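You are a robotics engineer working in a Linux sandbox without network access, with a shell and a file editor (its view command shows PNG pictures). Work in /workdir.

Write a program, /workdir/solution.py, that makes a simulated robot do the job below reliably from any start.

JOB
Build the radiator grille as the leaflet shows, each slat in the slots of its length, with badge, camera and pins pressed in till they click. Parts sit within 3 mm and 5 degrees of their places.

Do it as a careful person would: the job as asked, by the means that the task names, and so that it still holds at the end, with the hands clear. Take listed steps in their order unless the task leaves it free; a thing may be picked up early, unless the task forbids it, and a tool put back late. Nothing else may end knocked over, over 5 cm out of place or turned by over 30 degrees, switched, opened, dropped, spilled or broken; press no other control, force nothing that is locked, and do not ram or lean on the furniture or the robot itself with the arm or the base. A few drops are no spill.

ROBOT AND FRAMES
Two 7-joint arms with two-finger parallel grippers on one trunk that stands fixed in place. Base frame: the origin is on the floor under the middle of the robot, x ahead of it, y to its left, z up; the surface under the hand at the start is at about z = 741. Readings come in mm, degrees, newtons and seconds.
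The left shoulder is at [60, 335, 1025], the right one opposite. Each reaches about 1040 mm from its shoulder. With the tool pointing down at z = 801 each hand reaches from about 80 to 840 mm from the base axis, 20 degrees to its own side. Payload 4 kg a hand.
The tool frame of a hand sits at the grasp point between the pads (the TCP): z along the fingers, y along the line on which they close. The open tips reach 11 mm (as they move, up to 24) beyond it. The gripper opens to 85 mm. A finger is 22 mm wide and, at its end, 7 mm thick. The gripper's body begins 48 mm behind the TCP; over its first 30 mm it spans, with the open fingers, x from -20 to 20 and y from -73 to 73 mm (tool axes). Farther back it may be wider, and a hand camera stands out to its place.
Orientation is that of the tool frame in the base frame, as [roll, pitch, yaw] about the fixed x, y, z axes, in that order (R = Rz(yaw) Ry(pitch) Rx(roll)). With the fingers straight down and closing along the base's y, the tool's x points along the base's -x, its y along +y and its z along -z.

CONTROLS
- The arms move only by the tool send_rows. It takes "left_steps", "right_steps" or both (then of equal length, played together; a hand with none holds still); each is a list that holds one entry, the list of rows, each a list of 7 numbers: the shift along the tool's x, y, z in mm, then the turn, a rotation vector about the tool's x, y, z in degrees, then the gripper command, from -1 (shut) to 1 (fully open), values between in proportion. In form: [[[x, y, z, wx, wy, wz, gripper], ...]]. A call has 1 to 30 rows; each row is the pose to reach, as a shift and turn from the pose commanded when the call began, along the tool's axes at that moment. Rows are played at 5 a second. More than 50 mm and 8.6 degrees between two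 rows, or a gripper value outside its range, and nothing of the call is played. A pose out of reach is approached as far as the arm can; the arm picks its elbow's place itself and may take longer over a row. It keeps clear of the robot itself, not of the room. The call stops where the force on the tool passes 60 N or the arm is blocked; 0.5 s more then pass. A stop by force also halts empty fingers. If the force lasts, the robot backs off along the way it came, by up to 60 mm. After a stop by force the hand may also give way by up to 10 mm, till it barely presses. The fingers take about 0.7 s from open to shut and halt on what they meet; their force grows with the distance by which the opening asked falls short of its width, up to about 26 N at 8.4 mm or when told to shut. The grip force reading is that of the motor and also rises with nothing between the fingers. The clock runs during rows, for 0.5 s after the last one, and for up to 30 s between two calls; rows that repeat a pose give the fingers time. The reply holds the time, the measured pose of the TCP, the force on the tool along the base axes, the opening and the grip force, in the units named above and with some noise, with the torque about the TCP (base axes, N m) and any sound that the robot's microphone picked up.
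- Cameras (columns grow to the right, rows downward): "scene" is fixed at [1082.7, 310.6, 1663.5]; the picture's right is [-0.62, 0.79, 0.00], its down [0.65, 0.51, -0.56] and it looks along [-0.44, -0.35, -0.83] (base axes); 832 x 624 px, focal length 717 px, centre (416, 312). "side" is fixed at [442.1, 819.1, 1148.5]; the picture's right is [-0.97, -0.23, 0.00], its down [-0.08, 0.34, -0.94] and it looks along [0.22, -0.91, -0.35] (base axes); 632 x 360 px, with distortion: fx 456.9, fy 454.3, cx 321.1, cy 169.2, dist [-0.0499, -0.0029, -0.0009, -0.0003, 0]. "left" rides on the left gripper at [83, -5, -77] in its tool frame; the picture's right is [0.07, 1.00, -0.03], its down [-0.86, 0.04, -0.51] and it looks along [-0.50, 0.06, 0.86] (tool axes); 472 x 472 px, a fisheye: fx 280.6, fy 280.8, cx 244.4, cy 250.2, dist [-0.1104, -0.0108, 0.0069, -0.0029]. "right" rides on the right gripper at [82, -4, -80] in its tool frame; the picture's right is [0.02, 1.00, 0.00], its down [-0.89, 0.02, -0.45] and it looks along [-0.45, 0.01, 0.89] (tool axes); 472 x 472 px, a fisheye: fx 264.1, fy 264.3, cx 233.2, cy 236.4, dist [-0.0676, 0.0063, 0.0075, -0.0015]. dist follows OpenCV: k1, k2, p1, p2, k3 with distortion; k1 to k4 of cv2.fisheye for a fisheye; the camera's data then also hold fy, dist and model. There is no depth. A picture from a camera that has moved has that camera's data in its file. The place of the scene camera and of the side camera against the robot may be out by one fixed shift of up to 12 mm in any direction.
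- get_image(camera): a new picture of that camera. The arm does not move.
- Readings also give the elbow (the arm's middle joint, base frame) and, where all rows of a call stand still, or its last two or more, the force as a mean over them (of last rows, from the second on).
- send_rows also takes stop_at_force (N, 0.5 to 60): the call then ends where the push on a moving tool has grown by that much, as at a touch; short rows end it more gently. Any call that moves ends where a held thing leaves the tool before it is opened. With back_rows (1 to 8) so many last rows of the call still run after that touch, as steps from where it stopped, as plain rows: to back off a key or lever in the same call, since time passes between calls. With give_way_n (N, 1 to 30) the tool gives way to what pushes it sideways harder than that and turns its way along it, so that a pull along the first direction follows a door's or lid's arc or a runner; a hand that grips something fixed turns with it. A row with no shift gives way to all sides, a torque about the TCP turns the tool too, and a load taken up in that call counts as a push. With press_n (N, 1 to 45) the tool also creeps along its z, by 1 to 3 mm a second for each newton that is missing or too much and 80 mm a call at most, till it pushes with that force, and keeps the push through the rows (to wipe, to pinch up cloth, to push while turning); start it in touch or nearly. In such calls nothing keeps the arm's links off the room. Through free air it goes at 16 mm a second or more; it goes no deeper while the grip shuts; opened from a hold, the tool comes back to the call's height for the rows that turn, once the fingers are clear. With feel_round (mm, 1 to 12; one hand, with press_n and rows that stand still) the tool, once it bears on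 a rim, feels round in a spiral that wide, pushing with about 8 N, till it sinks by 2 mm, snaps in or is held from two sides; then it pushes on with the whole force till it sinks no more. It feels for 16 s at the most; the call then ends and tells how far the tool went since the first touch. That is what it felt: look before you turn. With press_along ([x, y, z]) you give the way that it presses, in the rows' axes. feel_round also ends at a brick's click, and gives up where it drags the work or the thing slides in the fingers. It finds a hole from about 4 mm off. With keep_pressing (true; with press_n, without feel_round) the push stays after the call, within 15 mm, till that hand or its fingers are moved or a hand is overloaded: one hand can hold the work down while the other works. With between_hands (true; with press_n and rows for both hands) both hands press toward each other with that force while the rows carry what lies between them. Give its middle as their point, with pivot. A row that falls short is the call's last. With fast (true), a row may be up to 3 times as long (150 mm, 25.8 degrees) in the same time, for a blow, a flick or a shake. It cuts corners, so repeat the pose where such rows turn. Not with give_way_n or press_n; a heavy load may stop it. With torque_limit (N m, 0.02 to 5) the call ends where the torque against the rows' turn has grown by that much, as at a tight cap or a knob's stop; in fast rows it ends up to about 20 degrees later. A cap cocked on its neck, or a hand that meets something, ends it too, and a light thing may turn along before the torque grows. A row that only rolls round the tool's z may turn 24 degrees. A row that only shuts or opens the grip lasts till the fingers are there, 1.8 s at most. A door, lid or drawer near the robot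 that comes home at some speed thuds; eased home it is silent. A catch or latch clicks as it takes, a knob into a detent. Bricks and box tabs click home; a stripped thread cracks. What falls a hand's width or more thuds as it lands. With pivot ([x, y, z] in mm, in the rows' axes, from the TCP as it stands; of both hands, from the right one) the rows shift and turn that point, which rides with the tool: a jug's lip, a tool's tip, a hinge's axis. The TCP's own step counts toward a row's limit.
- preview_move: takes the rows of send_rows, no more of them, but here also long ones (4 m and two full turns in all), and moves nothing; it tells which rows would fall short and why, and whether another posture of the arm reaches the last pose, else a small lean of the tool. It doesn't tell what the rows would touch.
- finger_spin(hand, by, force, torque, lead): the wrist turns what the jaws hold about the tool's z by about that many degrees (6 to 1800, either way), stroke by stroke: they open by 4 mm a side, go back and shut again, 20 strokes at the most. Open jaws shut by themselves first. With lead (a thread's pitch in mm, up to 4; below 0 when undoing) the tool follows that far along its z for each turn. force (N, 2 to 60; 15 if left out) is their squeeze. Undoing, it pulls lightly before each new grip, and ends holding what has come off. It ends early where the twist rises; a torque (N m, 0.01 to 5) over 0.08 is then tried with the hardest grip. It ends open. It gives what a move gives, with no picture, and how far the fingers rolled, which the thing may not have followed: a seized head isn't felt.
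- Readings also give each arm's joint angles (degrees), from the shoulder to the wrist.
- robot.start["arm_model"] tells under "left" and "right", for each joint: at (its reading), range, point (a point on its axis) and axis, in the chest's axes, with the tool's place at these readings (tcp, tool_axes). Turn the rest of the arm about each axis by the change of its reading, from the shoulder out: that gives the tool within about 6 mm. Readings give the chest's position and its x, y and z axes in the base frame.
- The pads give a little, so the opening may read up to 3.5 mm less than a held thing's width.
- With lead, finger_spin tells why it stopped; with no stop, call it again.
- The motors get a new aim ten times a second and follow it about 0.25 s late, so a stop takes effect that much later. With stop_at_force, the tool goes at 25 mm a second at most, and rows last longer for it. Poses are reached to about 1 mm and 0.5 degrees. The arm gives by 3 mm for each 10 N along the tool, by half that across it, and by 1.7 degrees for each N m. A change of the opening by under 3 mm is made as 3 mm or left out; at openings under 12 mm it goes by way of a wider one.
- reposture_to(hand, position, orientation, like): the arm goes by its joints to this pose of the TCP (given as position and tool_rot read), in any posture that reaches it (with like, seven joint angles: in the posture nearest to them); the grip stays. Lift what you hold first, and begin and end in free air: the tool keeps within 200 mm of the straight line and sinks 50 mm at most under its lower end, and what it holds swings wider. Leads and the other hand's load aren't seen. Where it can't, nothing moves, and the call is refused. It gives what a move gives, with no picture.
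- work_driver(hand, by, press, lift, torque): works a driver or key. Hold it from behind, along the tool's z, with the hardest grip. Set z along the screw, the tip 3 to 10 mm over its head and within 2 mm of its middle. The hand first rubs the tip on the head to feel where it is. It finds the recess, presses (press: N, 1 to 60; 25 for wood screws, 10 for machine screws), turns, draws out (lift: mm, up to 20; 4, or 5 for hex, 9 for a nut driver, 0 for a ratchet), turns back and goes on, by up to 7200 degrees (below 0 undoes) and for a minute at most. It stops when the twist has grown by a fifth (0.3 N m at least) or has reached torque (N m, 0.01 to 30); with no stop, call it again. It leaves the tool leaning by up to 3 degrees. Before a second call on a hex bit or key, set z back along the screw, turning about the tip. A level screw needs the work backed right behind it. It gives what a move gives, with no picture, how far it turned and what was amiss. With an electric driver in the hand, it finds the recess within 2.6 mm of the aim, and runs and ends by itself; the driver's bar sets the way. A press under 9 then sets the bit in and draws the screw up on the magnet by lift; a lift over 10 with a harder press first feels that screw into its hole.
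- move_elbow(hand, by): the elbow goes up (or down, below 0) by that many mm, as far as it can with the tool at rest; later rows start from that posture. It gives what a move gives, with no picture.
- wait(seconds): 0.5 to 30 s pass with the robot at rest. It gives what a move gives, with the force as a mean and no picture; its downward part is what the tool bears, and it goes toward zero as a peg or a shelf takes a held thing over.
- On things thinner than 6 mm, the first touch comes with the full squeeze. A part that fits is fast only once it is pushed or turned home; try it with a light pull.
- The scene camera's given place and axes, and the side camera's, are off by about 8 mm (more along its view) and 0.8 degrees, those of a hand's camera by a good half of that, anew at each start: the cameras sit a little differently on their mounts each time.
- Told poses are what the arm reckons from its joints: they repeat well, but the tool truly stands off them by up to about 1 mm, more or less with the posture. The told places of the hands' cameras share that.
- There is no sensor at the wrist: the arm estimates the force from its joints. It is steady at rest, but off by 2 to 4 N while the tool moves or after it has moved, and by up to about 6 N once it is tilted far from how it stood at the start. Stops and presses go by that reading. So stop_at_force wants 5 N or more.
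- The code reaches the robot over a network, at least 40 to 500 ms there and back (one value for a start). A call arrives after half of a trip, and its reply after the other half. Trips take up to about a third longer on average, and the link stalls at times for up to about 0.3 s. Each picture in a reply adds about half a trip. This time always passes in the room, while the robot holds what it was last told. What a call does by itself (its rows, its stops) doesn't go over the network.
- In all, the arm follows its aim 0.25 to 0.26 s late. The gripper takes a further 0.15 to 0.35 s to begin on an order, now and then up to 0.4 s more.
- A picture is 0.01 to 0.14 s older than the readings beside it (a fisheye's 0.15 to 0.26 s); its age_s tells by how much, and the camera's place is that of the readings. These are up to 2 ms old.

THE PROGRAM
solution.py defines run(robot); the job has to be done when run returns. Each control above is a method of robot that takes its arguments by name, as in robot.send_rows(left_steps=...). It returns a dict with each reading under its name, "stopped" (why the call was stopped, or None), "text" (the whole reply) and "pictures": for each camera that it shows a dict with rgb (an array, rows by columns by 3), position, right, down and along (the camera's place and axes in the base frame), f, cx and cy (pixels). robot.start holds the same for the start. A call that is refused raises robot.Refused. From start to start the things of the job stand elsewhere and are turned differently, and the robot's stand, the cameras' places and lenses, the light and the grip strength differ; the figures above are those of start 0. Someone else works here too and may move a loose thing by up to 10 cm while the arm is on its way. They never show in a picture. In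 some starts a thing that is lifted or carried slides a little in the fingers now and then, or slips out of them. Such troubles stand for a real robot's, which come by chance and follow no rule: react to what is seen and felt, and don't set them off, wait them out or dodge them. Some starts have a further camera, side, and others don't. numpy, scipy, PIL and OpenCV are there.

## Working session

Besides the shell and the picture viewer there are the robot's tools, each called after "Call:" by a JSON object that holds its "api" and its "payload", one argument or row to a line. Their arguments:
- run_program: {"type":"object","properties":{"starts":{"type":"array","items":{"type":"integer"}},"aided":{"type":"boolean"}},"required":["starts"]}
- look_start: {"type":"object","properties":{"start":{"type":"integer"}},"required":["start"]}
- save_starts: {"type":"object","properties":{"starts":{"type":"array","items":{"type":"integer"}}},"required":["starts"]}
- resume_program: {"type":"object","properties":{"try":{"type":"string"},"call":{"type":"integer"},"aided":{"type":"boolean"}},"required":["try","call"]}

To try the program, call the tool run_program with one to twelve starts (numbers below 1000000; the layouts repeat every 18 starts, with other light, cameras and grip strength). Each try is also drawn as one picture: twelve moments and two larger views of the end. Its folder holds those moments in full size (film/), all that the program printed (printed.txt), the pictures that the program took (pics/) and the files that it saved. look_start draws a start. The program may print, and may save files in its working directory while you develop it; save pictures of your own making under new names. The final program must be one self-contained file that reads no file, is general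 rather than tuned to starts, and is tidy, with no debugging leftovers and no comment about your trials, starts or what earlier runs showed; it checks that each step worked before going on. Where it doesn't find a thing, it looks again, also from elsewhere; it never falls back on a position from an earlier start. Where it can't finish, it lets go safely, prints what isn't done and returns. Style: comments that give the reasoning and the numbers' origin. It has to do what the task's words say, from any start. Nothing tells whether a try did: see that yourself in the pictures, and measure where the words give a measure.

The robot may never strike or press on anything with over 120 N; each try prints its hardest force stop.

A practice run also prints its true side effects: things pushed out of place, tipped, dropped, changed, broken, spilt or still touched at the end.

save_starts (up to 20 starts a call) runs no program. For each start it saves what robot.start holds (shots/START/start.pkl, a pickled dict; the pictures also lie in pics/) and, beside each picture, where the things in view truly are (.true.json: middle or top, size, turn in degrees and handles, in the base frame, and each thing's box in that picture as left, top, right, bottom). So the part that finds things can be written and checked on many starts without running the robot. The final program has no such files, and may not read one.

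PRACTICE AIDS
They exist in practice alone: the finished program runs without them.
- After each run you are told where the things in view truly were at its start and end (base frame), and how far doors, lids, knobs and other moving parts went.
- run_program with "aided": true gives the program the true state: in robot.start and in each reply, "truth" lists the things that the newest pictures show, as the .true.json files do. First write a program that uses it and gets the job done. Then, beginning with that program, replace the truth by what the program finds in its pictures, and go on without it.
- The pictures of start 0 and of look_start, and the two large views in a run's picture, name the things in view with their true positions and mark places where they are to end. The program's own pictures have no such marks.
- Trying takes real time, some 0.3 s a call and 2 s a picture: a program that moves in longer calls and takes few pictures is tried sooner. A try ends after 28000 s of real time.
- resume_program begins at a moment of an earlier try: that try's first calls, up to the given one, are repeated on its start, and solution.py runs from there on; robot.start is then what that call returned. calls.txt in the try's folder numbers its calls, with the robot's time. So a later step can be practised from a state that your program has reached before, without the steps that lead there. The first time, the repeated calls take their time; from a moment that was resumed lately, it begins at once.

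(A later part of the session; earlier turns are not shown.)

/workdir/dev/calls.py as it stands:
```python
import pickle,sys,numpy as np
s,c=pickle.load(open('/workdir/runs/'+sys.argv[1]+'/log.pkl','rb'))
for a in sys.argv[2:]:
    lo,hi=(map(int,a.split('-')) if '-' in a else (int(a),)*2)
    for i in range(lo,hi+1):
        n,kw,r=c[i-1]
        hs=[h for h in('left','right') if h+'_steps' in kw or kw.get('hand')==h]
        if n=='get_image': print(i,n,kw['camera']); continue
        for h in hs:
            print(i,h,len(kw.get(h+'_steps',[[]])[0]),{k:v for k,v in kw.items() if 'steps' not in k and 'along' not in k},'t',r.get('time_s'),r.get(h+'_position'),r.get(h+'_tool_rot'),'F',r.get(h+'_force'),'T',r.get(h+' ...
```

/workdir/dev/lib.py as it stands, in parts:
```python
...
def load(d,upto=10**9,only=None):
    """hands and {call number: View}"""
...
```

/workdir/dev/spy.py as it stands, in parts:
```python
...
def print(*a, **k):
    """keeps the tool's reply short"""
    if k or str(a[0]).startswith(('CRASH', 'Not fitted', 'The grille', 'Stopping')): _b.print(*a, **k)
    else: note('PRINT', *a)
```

Call:
{"api": "run_program", "payload": {
  "starts": [8,16,18,19,24,27,28,29,30,31,32,35],
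  "aided": true
}}

```text
start 8: the program ran to its end; ended at 1149 s after 503 calls; force stops 2, the hardest at 64 N; side effects: none; picture: runs/024_start8/film.png
truly, at the start (base frame, mm): longest slat middle [647.0, -296.0, 747.0], turned -79.0 degrees; longest slat middle [648.0, -256.0, 747.0], turned -75.0 degrees; long slat middle [634.0, 494.0, 747.0], turned 118.0 degrees; long slat middle [544.0, 229.0, 747.0], turned 114.0 degrees; medium slat middle [701.0, -449.0, 747.0], turned -63.0 degrees; medium slat middle [462.0, 255.0, 747.0], turned -104.0 degrees; short slat middle [592.0, 288.0, 747.0], turned -56.0 degrees; short slat middle [696.0, 387.0, 747.0], turned -88.0 degrees; shortest slat middle [529.0, -414.0, 747.0], turned -66.0 degrees; shortest slat middle [547.0, -290.0, 747.0], turned -77.0 degrees; centre bar middle [537.0, 428.0, 744.0], turned -82.0 degrees; grille surround middle [501.0, -35.0, 740.0], turned -88.0 degrees; ring badge middle [696.0, 331.0, 750.0], turned -86.0 degrees; front camera middle [701.0, 269.0, 752.0], turned -86.0 degrees; push pin middle [740.0, -235.0, 755.0], turned -86.0 degrees; push pin middle [743.0, -271.0, 755.0], turned -86.0 degrees
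truly, at the end (base frame, mm): longest slat middle [702.0, -37.0, 763.0], turned -86.0 degrees; longest slat middle [695.0, 53.0, 763.0], turned -86.0 degrees; long slat middle [707.0, -64.0, 763.0], turned 94.0 degrees; long slat middle [696.0, 82.0, 763.0], turned 94.0 degrees; medium slat middle [714.0, -91.0, 763.0], turned -86.0 degrees; medium slat middle [699.0, 110.0, 763.0], turned -86.0 degrees; short slat middle [701.0, 137.0, 763.0], turned -85.0 degrees; short slat middle [721.0, -118.0, 763.0], turned -86.0 degrees; shortest slat middle [730.0, -146.0, 763.0], turned -86.0 degrees; shortest slat middle [706.0, 166.0, 763.0], turned -85.0 degrees; centre bar middle [694.0, 8.0, 761.0], turned -86.0 degrees; grille surround middle [695.0, 8.0, 767.0], turned -85.0 degrees; ring badge middle [710.0, 10.0, 770.0], turned -86.0 degrees; front camera middle [666.0, 6.0, 772.0], turned -113.0 degrees; push pin middle [758.0, 13.0, 769.0], turned -85.0 degrees; push pin middle [644.0, 94.0, 769.0], turned -80.0 degrees
The grille is built.

start 16: the program ran to its end; ended at 1105 s after 515 calls; force stops 0; side effects: none; picture: runs/024_start16/film.png
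truly, at the start (base frame, mm): longest slat middle [546.0, -406.0, 759.0], turned 78.0 degrees; longest slat middle [623.0, 161.0, 759.0], turned 65.0 degrees; long slat middle [643.0, 97.0, 759.0], turned 97.0 degrees; long slat middle [568.0, -357.0, 759.0], turned -76.0 degrees; medium slat middle [547.0, 240.0, 759.0], turned 78.0 degrees; medium slat middle [813.0, 240.0, 759.0], turned 58.0 degrees; short slat middle [689.0, -623.0, 759.0], turned 83.0 degrees; short slat middle [750.0, 310.0, 759.0], turned -108.0 degrees; shortest slat middle [421.0, -413.0, 759.0], turned -111.0 degrees; shortest slat middle [448.0, -495.0, 759.0], turned -111.0 degrees; centre bar middle [547.0, 293.0, 757.0], turned -90.0 degrees; grille surround middle [505.0, -90.0, 753.0], turned -88.0 degrees; ring badge middle [746.0, 183.0, 763.0], turned -96.0 degrees; front camera middle [739.0, 123.0, 765.0], turned -96.0 degrees; push pin middle [684.0, -383.0, 768.0], turned -96.0 degrees; push pin middle [680.0, -418.0, 768.0], turned -96.0 degrees
truly, at the end (base frame, mm): longest slat middle [683.0, -177.0, 775.0], turned 83.0 degrees; longest slat middle [693.0, -90.0, 775.0], turned 84.0 degrees; long slat middle [699.0, -64.0, 775.0], turned 84.0 degrees; long slat middle [684.0, -204.0, 775.0], turned -96.0 degrees; medium slat middle [707.0, -37.0, 775.0], turned 84.0 degrees; medium slat middle [685.0, -231.0, 775.0], turned 84.0 degrees; short slat middle [687.0, -259.0, 775.0], turned 84.0 degrees; short slat middle [714.0, -11.0, 775.0], turned -96.0 degrees; shortest slat middle [724.0, 15.0, 775.0], turned -97.0 degrees; shortest slat middle [690.0, -286.0, 775.0], turned -96.0 degrees; centre bar middle [684.0, -133.0, 773.0], turned -96.0 degrees; grille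 surround middle [684.0, -133.0, 779.0], turned -96.0 degrees; ring badge middle [700.0, -135.0, 782.0], turned -96.0 degrees; front camera middle [657.0, -130.0, 784.0], turned -97.0 degrees; push pin middle [746.0, -140.0, 781.0], turned -96.0 degrees; push pin middle [652.0, -42.0, 781.0], turned -93.0 degrees
The grille is built.

start 18: the program ran to its end; ended at 1155 s after 481 calls; force stops 0; side effects: none; picture: runs/024_start18/film.png
truly, at the start (base frame, mm): longest slat middle [782.0, 264.0, 753.0], turned -96.0 degrees; longest slat middle [634.0, 164.0, 753.0], turned -84.0 degrees; long slat middle [706.0, -600.0, 753.0], turned -119.0 degrees; long slat middle [508.0, 107.0, 753.0], turned -101.0 degrees; medium slat middle [592.0, -390.0, 753.0], turned 70.0 degrees; medium slat middle [475.0, -497.0, 753.0], turned 77.0 degrees; short slat middle [568.0, -466.0, 753.0], turned 70.0 degrees; short slat middle [723.0, 351.0, 753.0], turned 75.0 degrees; shortest slat middle [646.0, 104.0, 753.0], turned 70.0 degrees; shortest slat middle [429.0, -393.0, 753.0], turned 97.0 degrees; centre bar middle [632.0, 267.0, 751.0], turned -94.0 degrees; grille surround middle [501.0, -119.0, 747.0], turned -90.0 degrees; ring badge middle [737.0, 178.0, 756.0], turned -96.0 degrees; front camera middle [731.0, 123.0, 758.0], turned -96.0 degrees; push pin middle [680.0, -391.0, 761.0], turned -96.0 degrees; push pin middle [677.0, -423.0, 761.0], turned -96.0 degrees
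truly, at the end (base frame, mm): longest slat middle [678.0, -178.0, 768.0], turned -96.0 degrees; longest slat middle [687.0, -96.0, 768.0], turned -95.0 degrees; long slat middle [679.0, -203.0, 768.0], turned -96.0 degrees; long slat middle [693.0, -71.0, 768.0], turned -96.0 degrees; medium slat middle [699.0, -47.0, 768.0], turned 84.0 degrees; medium slat middle [681.0, -229.0, 768.0], turned 84.0 degrees; short slat middle [683.0, -254.0, 768.0], turned 84.0 degrees; short slat middle [707.0, -23.0, 768.0], turned 85.0 degrees; shortest slat middle [715.0, 2.0, 768.0], turned 84.0 degrees; shortest slat middle [687.0, -279.0, 768.0], turned 84.0 degrees; centre bar middle [679.0, -136.0, 765.0], turned -96.0 degrees; grille surround middle [679.0, -136.0, 771.0], turned -96.0 degrees; ring badge middle [694.0, -138.0, 774.0], turned -98.0 degrees; front camera middle [654.0, -133.0, 776.0], turned -96.0 degrees; push pin middle [737.0, -142.0, 773.0], turned -95.0 degrees; push pin middle [648.0, -52.0, 773.0], turned -95.0 degrees
The grille is built.

start 19: the program ran to its end; ended at 1089 s after 493 calls; force stops 0; side effects: none; picture: runs/024_start19/film.png
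truly, at the start (base frame, mm): longest slat middle [467.0, 258.0, 759.0], turned 73.0 degrees; longest slat middle [499.0, 344.0, 759.0], turned 111.0 degrees; long slat middle [799.0, 353.0, 759.0], turned 142.0 degrees; long slat middle [614.0, 249.0, 759.0], turned 115.0 degrees; medium slat middle [629.0, -245.0, 759.0], turned 95.0 degrees; medium slat middle [515.0, -278.0, 759.0], turned 77.0 degrees; short slat middle [631.0, -286.0, 759.0], turned 82.0 degrees; short slat middle [665.0, -454.0, 759.0], turned 70.0 degrees; shortest slat middle [537.0, -370.0, 759.0], turned -80.0 degrees; shortest slat middle [593.0, 465.0, 759.0], turned -119.0 degrees; centre bar middle [514.0, 411.0, 757.0], turned -97.0 degrees; grille surround middle [527.0, -11.0, 753.0], turned -95.0 degrees; ring badge middle [688.0, 333.0, 763.0], turned -85.0 degrees; front camera middle [694.0, 272.0, 765.0], turned -85.0 degrees; push pin middle [738.0, -234.0, 768.0], turned -85.0 degrees; push pin middle [741.0, -269.0, 768.0], turned -85.0 degrees
truly, at the end (base frame, mm): longest slat middle [689.0, 55.0, 776.0], turned 95.0 degrees; longest slat middle [697.0, -34.0, 776.0], turned 95.0 degrees; long slat middle [703.0, -60.0, 776.0], turned 95.0 degrees; long slat middle [691.0, 82.0, 776.0], turned 95.0 degrees; medium slat middle [693.0, 110.0, 776.0], turned 95.0 degrees; medium slat middle [710.0, -87.0, 776.0], turned 95.0 degrees; short slat middle [696.0, 137.0, 776.0], turned 95.0 degrees; short slat middle [718.0, -114.0, 776.0], turned 95.0 degrees; shortest slat middle [726.0, -141.0, 776.0], turned -85.0 degrees; shortest slat middle [700.0, 165.0, 776.0], turned -85.0 degrees; centre bar middle [689.0, 11.0, 773.0], turned -85.0 degrees; grille surround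 middle [690.0, 10.0, 779.0], turned -85.0 degrees; ring badge middle [705.0, 12.0, 782.0], turned -86.0 degrees; front camera middle [662.0, 8.0, 784.0], turned -86.0 degrees; push pin middle [752.0, 16.0, 781.0], turned -85.0 degrees; push pin middle [640.0, 95.0, 781.0], turned -84.0 degrees
The grille is built.

start 24: the program ran to its end; ended at 1035 s after 464 calls; force stops 0; side effects: none; picture: runs/024_start24/film.png
truly, at the start (base frame, mm): longest slat middle [648.0, 175.0, 760.0], turned 70.0 degrees; longest slat middle [504.0, -375.0, 760.0], turned 82.0 degrees; long slat middle [592.0, 108.0, 760.0], turned 75.0 degrees; long slat middle [428.0, -481.0, 760.0], turned -82.0 degrees; medium slat middle [854.0, 307.0, 760.0], turned -101.0 degrees; medium slat middle [593.0, -601.0, 760.0], turned 110.0 degrees; short slat middle [584.0, 241.0, 760.0], turned -92.0 degrees; short slat middle [861.0, 200.0, 760.0], turned 75.0 degrees; shortest slat middle [558.0, -500.0, 760.0], turned -132.0 degrees; shortest slat middle [549.0, -427.0, 760.0], turned 80.0 degrees; centre bar middle [625.0, 302.0, 757.0], turned -76.0 degrees; grille surround middle [517.0, -124.0, 753.0], turned -94.0 degrees; ring badge middle [741.0, 190.0, 763.0], turned -96.0 degrees; front camera middle [734.0, 128.0, 766.0], turned -96.0 degrees; push pin middle [678.0, -374.0, 769.0], turned -96.0 degrees; push pin middle [674.0, -410.0, 769.0], turned -96.0 degrees
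truly, at the end (base frame, mm): longest slat middle [687.0, -82.0, 777.0], turned 84.0 degrees; longest slat middle [677.0, -173.0, 777.0], turned 84.0 degrees; long slat middle [694.0, -55.0, 777.0], turned 84.0 degrees; long slat middle [678.0, -202.0, 777.0], turned -96.0 degrees; medium slat middle [702.0, -27.0, 777.0], turned -96.0 degrees; medium slat middle [679.0, -230.0, 777.0], turned 84.0 degrees; short slat middle [711.0, 1.0, 777.0], turned -96.0 degrees; short slat middle [682.0, -258.0, 777.0], turned 84.0 degrees; shortest slat middle [684.0, -287.0, 777.0], turned -96.0 degrees; shortest slat middle [719.0, 28.0, 777.0], turned 84.0 degrees; centre bar middle [678.0, -127.0, 774.0], turned -96.0 degrees; grille surround middle [678.0, -127.0, 780.0], turned -96.0 degrees; ring badge middle [695.0, -129.0, 783.0], turned -98.0 degrees; front camera middle [650.0, -124.0, 786.0], turned -98.0 degrees; push pin middle [743.0, -134.0, 782.0], turned -96.0 degrees; push pin middle [645.0, -32.0, 782.0], turned -94.0 degrees
The grille is built.

start 27: the program ran to its end; ended at 1178 s after 505 calls; force stops 1, the hardest at 60 N; side effects: none; picture: runs/024_start27/film.png
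truly, at the start (base frame, mm): longest slat middle [600.0, 306.0, 751.0], turned -64.0 degrees; longest slat middle [666.0, -227.0, 751.0], turned -82.0 degrees; long slat middle [757.0, 460.0, 751.0], turned 106.0 degrees; long slat middle [441.0, 265.0, 751.0], turned 116.0 degrees; medium slat middle [624.0, -508.0, 751.0], turned -71.0 degrees; medium slat middle [593.0, -276.0, 751.0], turned 120.0 degrees; short slat middle [496.0, -348.0, 751.0], turned 89.0 degrees; short slat middle [563.0, -430.0, 751.0], turned -75.0 degrees; shortest slat middle [568.0, 243.0, 751.0], turned 96.0 degrees; shortest slat middle [785.0, 266.0, 751.0], turned 123.0 degrees; centre bar middle [467.0, 396.0, 749.0], turned -82.0 degrees; grille surround middle [503.0, 5.0, 745.0], turned -71.0 degrees; ring badge middle [688.0, 307.0, 755.0], turned -87.0 degrees; front camera middle [691.0, 251.0, 756.0], turned -87.0 degrees; push pin middle [719.0, -264.0, 759.0], turned -87.0 degrees; push pin middle [721.0, -297.0, 759.0], turned -87.0 degrees
truly, at the end (base frame, mm): longest slat middle [686.0, -55.0, 766.0], turned -87.0 degrees; longest slat middle [681.0, 27.0, 766.0], turned -87.0 degrees; long slat middle [690.0, -80.0, 766.0], turned 93.0 degrees; long slat middle [683.0, 53.0, 766.0], turned 93.0 degrees; medium slat middle [695.0, -104.0, 766.0], turned -87.0 degrees; medium slat middle [686.0, 78.0, 766.0], turned 93.0 degrees; short slat middle [689.0, 103.0, 766.0], turned 93.0 degrees; short slat middle [701.0, -129.0, 766.0], turned -87.0 degrees; shortest slat middle [694.0, 129.0, 766.0], turned 93.0 degrees; shortest slat middle [708.0, -154.0, 766.0], turned 93.0 degrees; centre bar middle [679.0, -13.0, 764.0], turned -87.0 degrees; grille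 surround middle [680.0, -13.0, 769.0], turned -87.0 degrees; ring badge middle [694.0, -12.0, 772.0], turned -88.0 degrees; front camera middle [654.0, -14.0, 774.0], turned -87.0 degrees; push pin middle [737.0, -10.0, 772.0], turned -86.0 degrees; push pin middle [636.0, 66.0, 771.0], turned -86.0 degrees
The grille is built.

start 28: the program ran to its end; ended at 1309 s after 543 calls; force stops 0; side effects: none; picture: runs/024_start28/film.png
truly, at the start (base frame, mm): longest slat middle [707.0, -534.0, 752.0], turned -103.0 degrees; longest slat middle [605.0, 235.0, 752.0], turned 95.0 degrees; long slat middle [653.0, 133.0, 752.0], turned -117.0 degrees; long slat middle [587.0, -489.0, 752.0], turned -78.0 degrees; medium slat middle [830.0, 198.0, 752.0], turned -69.0 degrees; medium slat middle [533.0, -370.0, 752.0], turned -103.0 degrees; short slat middle [648.0, -360.0, 752.0], turned -57.0 degrees; short slat middle [621.0, -448.0, 752.0], turned -97.0 degrees; shortest slat middle [702.0, 366.0, 752.0], turned -100.0 degrees; shortest slat middle [571.0, 187.0, 752.0], turned 123.0 degrees; centre bar middle [565.0, 307.0, 750.0], turned -67.0 degrees; grille surround middle [567.0, -149.0, 746.0], turned -79.0 degrees; ring badge middle [710.0, 240.0, 756.0], turned -85.0 degrees; front camera middle [715.0, 184.0, 758.0], turned -85.0 degrees; push pin middle [757.0, -330.0, 760.0], turned -85.0 degrees; push pin middle [760.0, -363.0, 760.0], turned -85.0 degrees
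truly, at the end (base frame, mm): longest slat middle [717.0, -121.0, 767.0], turned -85.0 degrees; longest slat middle [710.0, -40.0, 767.0], turned 95.0 degrees; long slat middle [711.0, -14.0, 767.0], turned -85.0 degrees; long slat middle [722.0, -146.0, 767.0], turned -85.0 degrees; medium slat middle [714.0, 11.0, 767.0], turned -85.0 degrees; medium slat middle [729.0, -171.0, 767.0], turned -85.0 degrees; short slat middle [717.0, 37.0, 767.0], turned -85.0 degrees; short slat middle [735.0, -195.0, 767.0], turned -85.0 degrees; shortest slat middle [744.0, -219.0, 767.0], turned -85.0 degrees; shortest slat middle [720.0, 62.0, 767.0], turned 95.0 degrees; centre bar middle [710.0, -80.0, 765.0], turned -85.0 degrees; grille surround middle [711.0, -80.0, 771.0], turned -85.0 degrees; ring badge middle [725.0, -79.0, 773.0], turned -87.0 degrees; front camera middle [685.0, -82.0, 775.0], turned -86.0 degrees; push pin middle [768.0, -76.0, 773.0], turned -85.0 degrees; push pin middle [665.0, -3.0, 772.0], turned -85.0 degrees
The grille is built.

start 29: the program ran to its end; ended at 1232 s after 559 calls; force stops 1, the hardest at 60 N; side effects: none; picture: runs/024_start29/film.png
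truly, at the start (base frame, mm): longest slat middle [570.0, 173.0, 762.0], turned -97.0 degrees; longest slat middle [543.0, -370.0, 762.0], turned -91.0 degrees; long slat middle [569.0, 217.0, 762.0], turned -109.0 degrees; long slat middle [772.0, 371.0, 762.0], turned -72.0 degrees; medium slat middle [779.0, -519.0, 762.0], turned -108.0 degrees; medium slat middle [728.0, 325.0, 762.0], turned -71.0 degrees; short slat middle [564.0, -452.0, 762.0], turned 121.0 degrees; short slat middle [522.0, -414.0, 762.0], turned -107.0 degrees; shortest slat middle [530.0, -317.0, 762.0], turned 86.0 degrees; shortest slat middle [851.0, 267.0, 762.0], turned -64.0 degrees; centre bar middle [605.0, 357.0, 759.0], turned -105.0 degrees; grille surround middle [521.0, -76.0, 755.0], turned -96.0 degrees; ring badge middle [729.0, 241.0, 766.0], turned -92.0 degrees; front camera middle [727.0, 177.0, 768.0], turned -92.0 degrees; push pin middle [705.0, -324.0, 771.0], turned -92.0 degrees; push pin middle [703.0, -362.0, 771.0], turned -92.0 degrees
truly, at the end (base frame, mm): longest slat middle [694.0, -34.0, 779.0], turned -93.0 degrees; longest slat middle [690.0, -127.0, 779.0], turned -92.0 degrees; long slat middle [700.0, -5.0, 779.0], turned -92.0 degrees; long slat middle [692.0, -156.0, 779.0], turned -93.0 degrees; medium slat middle [696.0, -185.0, 779.0], turned -93.0 degrees; medium slat middle [705.0, 24.0, 779.0], turned -92.0 degrees; short slat middle [700.0, -215.0, 779.0], turned 87.0 degrees; short slat middle [712.0, 52.0, 779.0], turned -92.0 degrees; shortest slat middle [706.0, -244.0, 779.0], turned 87.0 degrees; shortest slat middle [719.0, 81.0, 779.0], turned -92.0 degrees; centre bar middle [688.0, -80.0, 776.0], turned -93.0 degrees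; grille surround middle [688.0, -81.0, 783.0], turned -92.0 degrees; ring badge middle [705.0, -80.0, 786.0], turned -93.0 degrees; front camera middle [659.0, -78.0, 788.0], turned -102.0 degrees; push pin middle [755.0, -83.0, 785.0], turned -93.0 degrees; push pin middle [647.0, 15.0, 785.0], turned -91.0 degrees
The grille is built.

start 30: the program ran to its end; ended at 3918 s after 1131 calls; force stops 0; side effects: none; picture: runs/024_start30/film.png
truly, at the start (base frame, mm): longest slat middle [632.0, -418.0, 754.0], turned 113.0 degrees; longest slat middle [575.0, 255.0, 754.0], turned -95.0 degrees; long slat middle [808.0, 342.0, 754.0], turned 124.0 degrees; long slat middle [482.0, -412.0, 754.0], turned -87.0 degrees; medium slat middle [619.0, -320.0, 754.0], turned -103.0 degrees; medium slat middle [610.0, -365.0, 754.0], turned -77.0 degrees; short slat middle [457.0, 222.0, 754.0], turned -65.0 degrees; short slat middle [596.0, 406.0, 754.0], turned -105.0 degrees; shortest slat middle [597.0, 146.0, 754.0], turned 102.0 degrees; shortest slat middle [627.0, -554.0, 754.0], turned 64.0 degrees; centre bar middle [529.0, 352.0, 751.0], turned -72.0 degrees; grille surround middle [492.0, -100.0, 747.0], turned -93.0 degrees; ring badge middle [708.0, 268.0, 757.0], turned -89.0 degrees; front camera middle [709.0, 208.0, 759.0], turned -89.0 degrees; push pin middle [719.0, -301.0, 762.0], turned -89.0 degrees; push pin middle [719.0, -336.0, 762.0], turned -89.0 degrees
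truly, at the end (base frame, mm): longest slat middle [692.0, -97.0, 770.0], turned 91.0 degrees; longest slat middle [690.0, -10.0, 770.0], turned -89.0 degrees; long slat middle [693.0, 18.0, 770.0], turned 91.0 degrees; long slat middle [695.0, -123.0, 770.0], turned -89.0 degrees; medium slat middle [697.0, 44.0, 770.0], turned -89.0 degrees; medium slat middle [515.0, -401.0, 754.0], turned -90.0 degrees; short slat middle [457.0, 222.0, 754.0], turned -65.0 degrees; short slat middle [596.0, 406.0, 754.0], turned -105.0 degrees; shortest slat middle [597.0, 146.0, 754.0], turned 102.0 degrees; shortest slat middle [627.0, -554.0, 754.0], turned 64.0 degrees; centre bar middle [687.0, -53.0, 767.0], turned -89.0 degrees; grille surround middle [492.0, -100.0, 747.0], turned -93.0 degrees; ring badge middle [708.0, 268.0, 757.0], turned -89.0 degrees; front camera middle [709.0, 208.0, 759.0], turned -89.0 degrees; push pin middle [719.0, -301.0, 762.0], turned -89.0 degrees; push pin middle [719.0, -336.0, 762.0], turned -89.0 degrees
Stopping: the medium slat couldn't be fitted.
Not fitted: medium slat, medium slat, short slat, short slat, shortest slat, shortest slat, surround, pin, pin, pin, pin, pin, camera, badge

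start 31: the program ran to its end; ended at 1005 s after 453 calls; force stops 0; side effects: none; picture: runs/024_start31/film.png
truly, at the start (base frame, mm): longest slat middle [588.0, 164.0, 745.0], turned 83.0 degrees; longest slat middle [605.0, -318.0, 745.0], turned -71.0 degrees; long slat middle [578.0, 248.0, 745.0], turned -55.0 degrees; long slat middle [624.0, -421.0, 745.0], turned -89.0 degrees; medium slat middle [614.0, -278.0, 745.0], turned 97.0 degrees; medium slat middle [596.0, 332.0, 745.0], turned -82.0 degrees; short slat middle [573.0, -360.0, 745.0], turned -67.0 degrees; short slat middle [806.0, 315.0, 745.0], turned -92.0 degrees; shortest slat middle [678.0, 414.0, 745.0], turned -103.0 degrees; shortest slat middle [665.0, -483.0, 745.0], turned -91.0 degrees; centre bar middle [567.0, 428.0, 742.0], turned -80.0 degrees; grille surround middle [511.0, -59.0, 738.0], turned -99.0 degrees; ring badge middle [711.0, 293.0, 748.0], turned -87.0 degrees; front camera middle [714.0, 233.0, 750.0], turned -87.0 degrees; push pin middle [743.0, -275.0, 753.0], turned -87.0 degrees; push pin middle [745.0, -310.0, 753.0], turned -87.0 degrees
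truly, at the end (base frame, mm): longest slat middle [704.0, 15.0, 761.0], turned 93.0 degrees; longest slat middle [708.0, -72.0, 761.0], turned -87.0 degrees; long slat middle [705.0, 42.0, 761.0], turned -87.0 degrees; long slat middle [713.0, -99.0, 761.0], turned -87.0 degrees; medium slat middle [720.0, -125.0, 761.0], turned 93.0 degrees; medium slat middle [708.0, 70.0, 761.0], turned -87.0 degrees; short slat middle [726.0, -152.0, 761.0], turned -87.0 degrees; short slat middle [713.0, 97.0, 761.0], turned -87.0 degrees; shortest slat middle [717.0, 124.0, 761.0], turned -87.0 degrees; shortest slat middle [734.0, -179.0, 761.0], turned -87.0 degrees; centre bar middle [702.0, -28.0, 758.0], turned -87.0 degrees; grille surround middle [703.0, -29.0, 764.0], turned -87.0 degrees; ring badge middle [718.0, -27.0, 767.0], turned -87.0 degrees; front camera middle [675.0, -30.0, 769.0], turned -87.0 degrees; push pin middle [764.0, -25.0, 766.0], turned -84.0 degrees; push pin middle [655.0, 56.0, 766.0], turned -72.0 degrees
The grille is built.

start 32: the program ran to its end; ended at 1063 s after 458 calls; force stops 0; side effects: none; picture: runs/024_start32/film.png
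truly, at the start (base frame, mm): longest slat middle [613.0, 204.0, 746.0], turned -79.0 degrees; longest slat middle [557.0, -359.0, 746.0], turned -89.0 degrees; long slat middle [660.0, -280.0, 746.0], turned 75.0 degrees; long slat middle [584.0, -424.0, 746.0], turned -106.0 degrees; medium slat middle [795.0, 363.0, 746.0], turned -99.0 degrees; medium slat middle [584.0, 239.0, 746.0], turned -98.0 degrees; short slat middle [548.0, 300.0, 746.0], turned -82.0 degrees; short slat middle [713.0, 443.0, 746.0], turned -72.0 degrees; shortest slat middle [524.0, -308.0, 746.0], turned -73.0 degrees; shortest slat middle [792.0, -447.0, 746.0], turned 119.0 degrees; centre bar middle [570.0, 389.0, 744.0], turned -109.0 degrees; grille surround middle [518.0, -59.0, 740.0], turned -99.0 degrees; ring badge middle [718.0, 293.0, 750.0], turned -89.0 degrees; front camera middle [719.0, 228.0, 752.0], turned -89.0 degrees; push pin middle [730.0, -273.0, 756.0], turned -89.0 degrees; push pin middle [730.0, -311.0, 756.0], turned -89.0 degrees
truly, at the end (base frame, mm): longest slat middle [701.0, 16.0, 764.0], turned -89.0 degrees; longest slat middle [702.0, -77.0, 764.0], turned -89.0 degrees; long slat middle [704.0, 45.0, 764.0], turned 91.0 degrees; long slat middle [707.0, -106.0, 764.0], turned -89.0 degrees; medium slat middle [712.0, -135.0, 764.0], turned -89.0 degrees; medium slat middle [708.0, 75.0, 764.0], turned -89.0 degrees; short slat middle [713.0, 104.0, 764.0], turned -89.0 degrees; short slat middle [718.0, -164.0, 764.0], turned -89.0 degrees; shortest slat middle [718.0, 133.0, 764.0], turned -89.0 degrees; shortest slat middle [725.0, -193.0, 764.0], turned 91.0 degrees; centre bar middle [697.0, -30.0, 761.0], turned -89.0 degrees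; grille surround middle [697.0, -31.0, 767.0], turned -89.0 degrees; ring badge middle [714.0, -30.0, 771.0], turned -92.0 degrees; front camera middle [668.0, -31.0, 773.0], turned -89.0 degrees; push pin middle [764.0, -29.0, 770.0], turned -88.0 degrees; push pin middle [650.0, 62.0, 770.0], turned -87.0 degrees
The grille is built.

start 35: the program ran to its end; ended at 1443 s after 722 calls; force stops 9, the hardest at 71 N; side effects: none; picture: runs/024_start35/film.png
truly, at the start (base frame, mm): longest slat middle [808.0, 235.0, 760.0], turned -76.0 degrees; longest slat middle [473.0, -371.0, 760.0], turned -100.0 degrees; long slat middle [512.0, 213.0, 760.0], turned -84.0 degrees; long slat middle [561.0, 133.0, 760.0], turned -90.0 degrees; medium slat middle [741.0, -476.0, 760.0], turned -82.0 degrees; medium slat middle [570.0, -494.0, 760.0], turned -130.0 degrees; short slat middle [625.0, 186.0, 760.0], turned -83.0 degrees; short slat middle [559.0, -348.0, 760.0], turned -77.0 degrees; shortest slat middle [735.0, 336.0, 760.0], turned -94.0 degrees; shortest slat middle [590.0, -371.0, 760.0], turned -85.0 degrees; centre bar middle [509.0, 339.0, 757.0], turned -119.0 degrees; grille surround middle [522.0, -84.0, 753.0], turned -94.0 degrees; ring badge middle [709.0, 231.0, 764.0], turned -94.0 degrees; front camera middle [705.0, 171.0, 766.0], turned -94.0 degrees; push pin middle [673.0, -336.0, 769.0], turned -94.0 degrees; push pin middle [671.0, -371.0, 769.0], turned -94.0 degrees
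truly, at the end (base frame, mm): longest slat middle [663.0, -132.0, 776.0], turned -94.0 degrees; longest slat middle [669.0, -43.0, 776.0], turned -94.0 degrees; long slat middle [665.0, -159.0, 776.0], turned -94.0 degrees; long slat middle [675.0, -17.0, 776.0], turned -94.0 degrees; medium slat middle [668.0, -187.0, 776.0], turned -94.0 degrees; medium slat middle [680.0, 11.0, 776.0], turned -94.0 degrees; short slat middle [688.0, 38.0, 776.0], turned -94.0 degrees; short slat middle [671.0, -215.0, 776.0], turned -94.0 degrees; shortest slat middle [695.0, 65.0, 776.0], turned -94.0 degrees; shortest slat middle [675.0, -242.0, 776.0], turned -94.0 degrees; centre bar middle [663.0, -87.0, 774.0], turned -94.0 degrees; grille surround middle [521.0, -83.0, 753.0], turned -95.0 degrees; ring badge middle [709.0, 231.0, 764.0], turned -94.0 degrees; front camera middle [705.0, 171.0, 766.0], turned -94.0 degrees; push pin middle [673.0, -336.0, 769.0], turned -94.0 degrees; push pin middle [671.0, -371.0, 769.0], turned -94.0 degrees
Stopping: the surround couldn't be fitted.
Not fitted: surround, pin, pin, pin, pin, pin, camera, badge
```

```bash
cd /workdir; for s in 8 29; do awk '/CHECKPOINT 17/{f=1} /CHECKPOINT 18/{f=0} f' runs/024_start$s/notes.txt | cut -c1-170; done; echo; awk '/CHECKPOINT 11/{f=1} f' runs/024_start35/notes.txt | cut -c1-220 | head -12; echo; awk '/CHECKPOINT 5/{f=1} f' runs/024_start30/notes.txt | cut -c1-200 | grep -v "pattern\|surround\|touch" | head -24;  grep "PRINT" runs/024_*/notes.txt | grep -v "start3[05]" | cut -c1-150
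```

```text
[430] CHECKPOINT 17
[433] SIGHT camera left 15 <[-1.0, 0.7, -0.0] -0.09> 0.64
[435] INSPECT camera -> camera (0, 0) <[700.73, 269.24, 739.5] 4.44> 0.59 ('front camera', [701.0, 269.0, 752.0], -86.0, 0, 740.0)
[438] grip 18.0 17.88 [-0.61, -0.43, -0.1]
[441] HOLD <[0.03, -0.01, 0.0] -0.00> 0.88 <[0.37, 0.01, 0.55] -0.00> 0 0.88 [590.98, 0.15, 789.16] ('front camera', [591.0, 0.0, 802.0], -86.0, 0, 789.0)
[444] INSERT [-0.73, -0.28, -6.6]
[445] PUSHED [-0.93, -0.48, -0.12]
[450]   reply stopped in row 14 (left hand): touch 
[450] PROBE x 2.32
[451]   reply  {'left_still pressing with': 15}
[451] PRESS 15 [-0.22, 0.29, 1.9] [0.6, -0.06, 14.3]
[452]   reply  {'left_still pressing with': 22}
[452] PRESS 22 [-0.23, 0.08, 1.67] [-0.37, 0.99, 22.46]
[453]   reply  {'left_still pressing with': 29}
[453] PRESS 29 [-0.1, -0.15, 1.55] [-0.5, 1.37, 30.24]
[454]   reply  {'left_still pressing with': 37, 'heard': 'snap'}
[454] PRESS 37 [0.04, 0.39, 0.53] [-0.67, 2.2, 38.49]
[458]   reply stopped in row 14 (left hand): touch 
[458] PROBE x 1.02
[492] CHECKPOINT 17
[495] SIGHT camera left 15 <[-1.28, 0.35, -0.0] -0.02> 0.7
[497] INSPECT camera -> camera (0, 0) <[727.56, 177.26, 754.75] -2.57> 0.9 ('front camera', [727.0, 177.0, 768.0], -92.0, 0, 755.0)
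[500] grip 18.7 18.58 [-0.17, -0.48, 0.18]
[503] HOLD <[-0.2, -0.04, 0.04] 0.00> 0.52 <[-0.82, -0.0, 0.54] -0.00> 0 0.85 [581.66, -75.42, 806.2] ('front camera', [581.0, -75.0, 819.0], -92.0, 0, 806.0)
[506] INSERT [-0.48, 0.11, -6.62]
[507] PUSHED [-0.98, 0.41, 0.29]
[512]   reply stopped in row 14 (left hand): touch 
[512] PROBE x 1.08
[513]   reply  {'left_still pressing with': 15}
[513] PRESS 15 [-0.95, 0.46, 0.63] [0.58, -1.89, 13.5]
[514]   reply  {'left_still pressing with': 22}
[514] PRESS 22 [-0.82, 0.23, 0.52] [-0.1, -1.86, 21.9]
[515]   reply  {'left_still pressing with': 29}
[515] PRESS 29 [-0.54, -0.21, 0.3] [-0.56, -1.38, 29.67]
[516]   reply stopped in row 20 (left hand): the arm was blocked {'heard': 'snap'}
[516] PRESS 37 [-0.02, -0.4, -0.02] [0.39, -0.77, 37.54]
[520] PROBE x -0.32

[314] CHECKPOINT 11
[317] SUR <[521.54, -84.3, 748.22] -4.34> 0.78 ('grille surround', [522.0, -84.0, 753.0], -94.0, 0, 747.0)
[319] SUR <[520.7, -82.6, 748.22] -4.37> 0.77 ('grille surround', [522.0, -84.0, 753.0], -94.0, 0, 747.0)
[325]   reply stopped in row 6 (right hand): the force on the tool passed its limit at 68 N (the readings are from after the stop) 
[330] PRINT surround: the hands didn't get there (stopped in row 6 (right hand): the force on the tool passed its limit at 68 N (the readings are from after the stop); the commanded pose is now the measured one); trying 
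[359] pattern 0.9100000262260437 <[520.0, -84.0, 748.22] -4.00>
[359] pattern 0.5400000214576721 <[516.0, -74.0, 748.22] -4.00>
[359] pattern 0.38999998569488525 <[504.0, -126.0, 748.22] -4.00>
[359] surround [(0.87), (0.87), (0.25)] <[520.92, -82.82, 748.03] -4.62>
[359] stock []
[361] SUR <[521.95, -83.68, 748.01] -4.33> 0.78 ('grille surround', [522.0, -84.0, 753.0], -94.0, 0, 747.0)
[363] SUR <[520.73, -83.06, 748.03] -4.38> 0.77 ('grille surround', [522.0, -84.0, 753.0], -94.0, 0, 747.0)

[158] CHECKPOINT 5
[160] SIGHT medium slat right 15 <[0.53, -0.13, -0.0] 0.01> 0.81
[162] fit 0.89
[162] INSPECT medium slat -> medium slat (0, 0) <[618.02, -320.71, 741.32] -12.83> 0.7300000190734863 ('medium slat', [619.0, -320.0, 754.0], -103.0, 0, 741.0)
[165] grip 10.8 11.09 [-0.07, 0.23, -0.08]
[168] HOLD <[0.04, -0.29, -0.01] -0.08> 0.78 <[0.71, -0.34, -1.56] -0.07> 0 0.92 [584.98, 42.18, 786.72] ('medium slat', [586.0, 42.0, 796.0], -89.0, 2, 782.0)
[171] INSERT [0.7, 0.17, 3.25]
[172] FELT [-0.6, 1.27, 2.45]
[176] changes [(930, [697.0, 36.0], 82, 28, 2)]
[176] LOST medium slat ('medium slat', [698.0, 45.0, 770.0], -89.0, 0, 757.0)
[182] FETCH [-0.03, -0.25, 38.42] 0.0
[188] FETCH [0.37, -5.55, 14.22] 37.2
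[191] PRINT medium slat: what the fingers hold is stuck; trying again.
[194] SIGHT medium slat right 15 <[0.78, 0.27, -0.0] -0.03> 0.8
[196] fit 0.9
[196] INSPECT medium slat -> medium slat (0, 0) <[608.81, -365.29, 741.32] 13.52> 0.6899999976158142 ('medium slat', [610.0, -365.0, 754.0], -77.0, 0, 741.0)
[199] grip 10.8 11.09 [0.42, 0.04, 0.32]
[202] HOLD <[0.04, -0.21, -0.01] -0.01> 0.93 <[0.19, -0.2, -0.62] -0.01> 0 0.89 [585.41, 41.79, 786.56] ('medium slat', [586.0, 42.0, 800.0], -89.0, 0, 787.0)
[205] INSERT [1.75, 0.45, 25.0]
[206] FELT [0.95, -3.05, 24.8]
[209] INSERT [1.75, 0.65, 24.8]
[210] FELT [-0.45, -2.65, 24.7]
[213] INSERT [1.65, 0.25, 24.7]
[214] FELT [0.55, -0.55, 24.4]
runs/024_start28/notes.txt:[247] PRINT shortest slat: no hand reaches both the part and its seat; trying again.
runs/024_start28/notes.txt:[250] PRINT shortest slat: no hand reaches both the part and its seat; trying again.
runs/024_start28/notes.txt:[447] PRINT camera: it isn't where it was; trying again.
runs/024_start28/notes.txt:[483] PRINT camera: the part has been moved; trying again.
runs/024_start29/notes.txt:[164] PRINT long slat: it doesn't go into its seat; trying again.
runs/024_start29/notes.txt:[313] PRINT surround: it slipped out of the fingers; trying again.
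```

```bash
cd /workdir && python dev/calls.py 024_start30 171-175 | cut -c1-190; python dev/calls.py 024_start35 320-326 | cut -c1-190; cat > /tmp/t.py <<'EOF'
import pickle
for d,lo,hi in (('024_start8',436,464),('024_start29',500,524)):
    s,c=pickle.load(open(f'runs/{d}/log.pkl','rb')); last=None
    for i in range(lo,hi+1):
        T=c[i-1][2].get('truth') or []
        if isinstance(T,dict): T=T['things']
        t=[(t['centre'],t['yaw'],t['tilt']) for t in T if 'camera' in t['name']]
        if t!=last: print(i,c[i-1][0],t)
        last=t
s,c=pickle.load(open(f'runs/024_start35/log.pkl','rb'))
for i in (324,325): r=c[i-1][2]; print(r['left_joint angles'],r['right_joint angles'],r['left_elbow'],r['right_elbow'])
EOF
python /tmp/t.py
```

```text
171 right 9 {'stop_at_force': 10.0} t 406.8 [690.2, 44.0, 793.8] [-180.0, -15.6, 1.0] F [0.5, -1.1, 5.4] T [0.06, -0.08, -0.06] gap 10.8 
172 right 20 {'press_n': 10, 'feel_round': 3} t 423.8 [688.9, 45.1, 793.0] [179.2, -16.0, 1.2] F [-1.9, -12.5, 11.5] T [0.0, 0.06, 0.13] gap 10.8 
173 right 3 {} t 426.4 [688.8, 45.1, 793.0] [179.2, -16.0, 1.2] F [0.9, -0.4, 0.7] T [0.12, 0.14, -0.12] gap 15.2 
174 right 6 {} t 428.4 [685.6, 53.7, 821.0] [-180.0, -15.6, 1.8] F [0.5, -0.6, -0.3] T [0.01, 0.05, -0.15] gap 15.2 
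175 right 9 {} t 431.0 [637.5, 42.7, 843.8] [179.7, -14.7, 1.4] F [0.8, -0.2, 0.2] T [-0.04, 0.04, 0.03] gap 85.1 
320 left 6 {} t 689.6 [558.9, 100.9, 811.3] [-180.0, -15.0, -4.1] F [0.3, 0.4, 0.9] T [-0.14, 0.02, 0.06] gap 32.9 
321 right 6 {} t 691.5 [529.0, -271.0, 811.9] [179.7, -15.0, -4.4] F [-2.4, 1.2, 0.2] T [-0.34, -0.31, 0.11] gap 32.9 
322 left 9 {'stop_at_force': 10.0} t 694.1 [558.3, 101.2, 776.6] [-179.9, -14.9, -4.1] F [1.8, -0.5, 0.9] T [0.06, 0.21, 0.04] gap 32.9 
323 right 9 {'stop_at_force': 10.0} t 696.6 [528.2, -270.9, 776.4] [-179.9, -15.1, -4.5] F [-2.4, 0.1, 1.4] T [-0.14, -0.24, 0.27] gap 32.9 
324 left 3 {} t 698.7 [558.3, 101.3, 776.8] [-179.9, -15.0, -4.4] F [1.3, -1.0, 1.0] T [-0.52, -0.06, -0.61] gap 20.4 
324 right 3 {} t 698.7 [528.6, -271.4, 776.8] [179.9, -15.2, -4.5] F [0.0, -0.2, 1.9] T [0.45, 0.1, 0.76] gap 20.4 
325 left 7 {} t 700.6 [558.5, 101.0, 777.7] [-179.4, -14.1, -4.5] F [4.6, -3.3, -3.0] T [0.97, -0.21, 0.35] gap 20.4 stopped in row 6 (right hand): the force
325 right 7 {} t 700.6 [529.0, -271.4, 778.1] [179.3, -14.0, -4.4] F [1.5, -1.0, -4.8] T [-0.44, -0.88, -0.13] gap 20.4 stopped in row 6 (right hand): the force
326 left 3 {'stop_at_force': 10.0} t 701.9 [558.4, 101.1, 777.2] [-179.7, -14.0, -4.5] F [2.2, -1.7, 4.7] T [1.02, -0.27, 0.35] gap 20.4 
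436 send_rows [([701.0, 269.0, 752.0], -86.0, 0)]
439 send_rows [([701.0, 269.0, 802.0], -86.0, 0)]
440 send_rows [([591.0, 0.0, 802.0], -86.0, 0)]
442 send_rows [([666.0, 7.0, 802.0], -86.0, 0)]
443 send_rows [([666.0, 8.0, 787.0], -86.0, 0)]
444 send_rows [([666.0, 7.0, 776.0], -86.0, 0)]
445 send_rows [([666.0, 7.0, 773.0], -86.0, 0)]
446 send_rows [([667.0, 7.0, 773.0], -86.0, 0)]
447 send_rows [([667.0, 6.0, 773.0], -114.0, 0)]
450 send_rows [([667.0, 6.0, 773.0], -113.0, 0)]
452 send_rows [([667.0, 6.0, 773.0], -112.0, 1)]
453 send_rows [([667.0, 5.0, 773.0], -112.0, 0)]
454 send_rows [([667.0, 6.0, 772.0], -112.0, 1)]
455 send_rows [([667.0, 6.0, 772.0], -112.0, 0)]
500 send_rows [([727.0, 177.0, 768.0], -92.0, 0)]
501 send_rows [([727.0, 176.0, 819.0], -92.0, 0)]
502 send_rows [([581.0, -75.0, 819.0], -92.0, 0)]
504 send_rows [([660.0, -79.0, 818.0], -92.0, 0)]
505 send_rows [([660.0, -78.0, 804.0], -92.0, 0)]
506 send_rows [([659.0, -79.0, 794.0], -92.0, 0)]
507 send_rows [([659.0, -79.0, 789.0], -92.0, 1)]
508 send_rows [([659.0, -78.0, 790.0], -92.0, 0)]
509 send_rows [([659.0, -78.0, 790.0], -102.0, 0)]
512 send_rows [([658.0, -78.0, 790.0], -102.0, 0)]
513 send_rows [([658.0, -79.0, 789.0], -101.0, 0)]
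514 send_rows [([659.0, -79.0, 789.0], -101.0, 0)]
515 send_rows [([659.0, -79.0, 789.0], -101.0, 1)]
516 send_rows [([659.0, -79.0, 788.0], -101.0, 0)]
521 send_rows [([659.0, -78.0, 788.0], -102.0, 0)]
[30.2, 43.4, 3.5, 100.6, 9.6, 22.5, -32.0] [14.8, 37.5, 7.6, 116.9, -4.8, 11.2, -9.3] [313.1, 189.0, 1330.1] [310.2, -269.8, 1358.0]
[30.2, 43.6, 3.4, 99.5, 9.2, 24.5, -31.6] [15.5, 37.6, 8.3, 115.5, -4.6, 13.8, -9.7] [314.0, 187.9, 1329.0] [309.0, -266.0, 1358.0]
```

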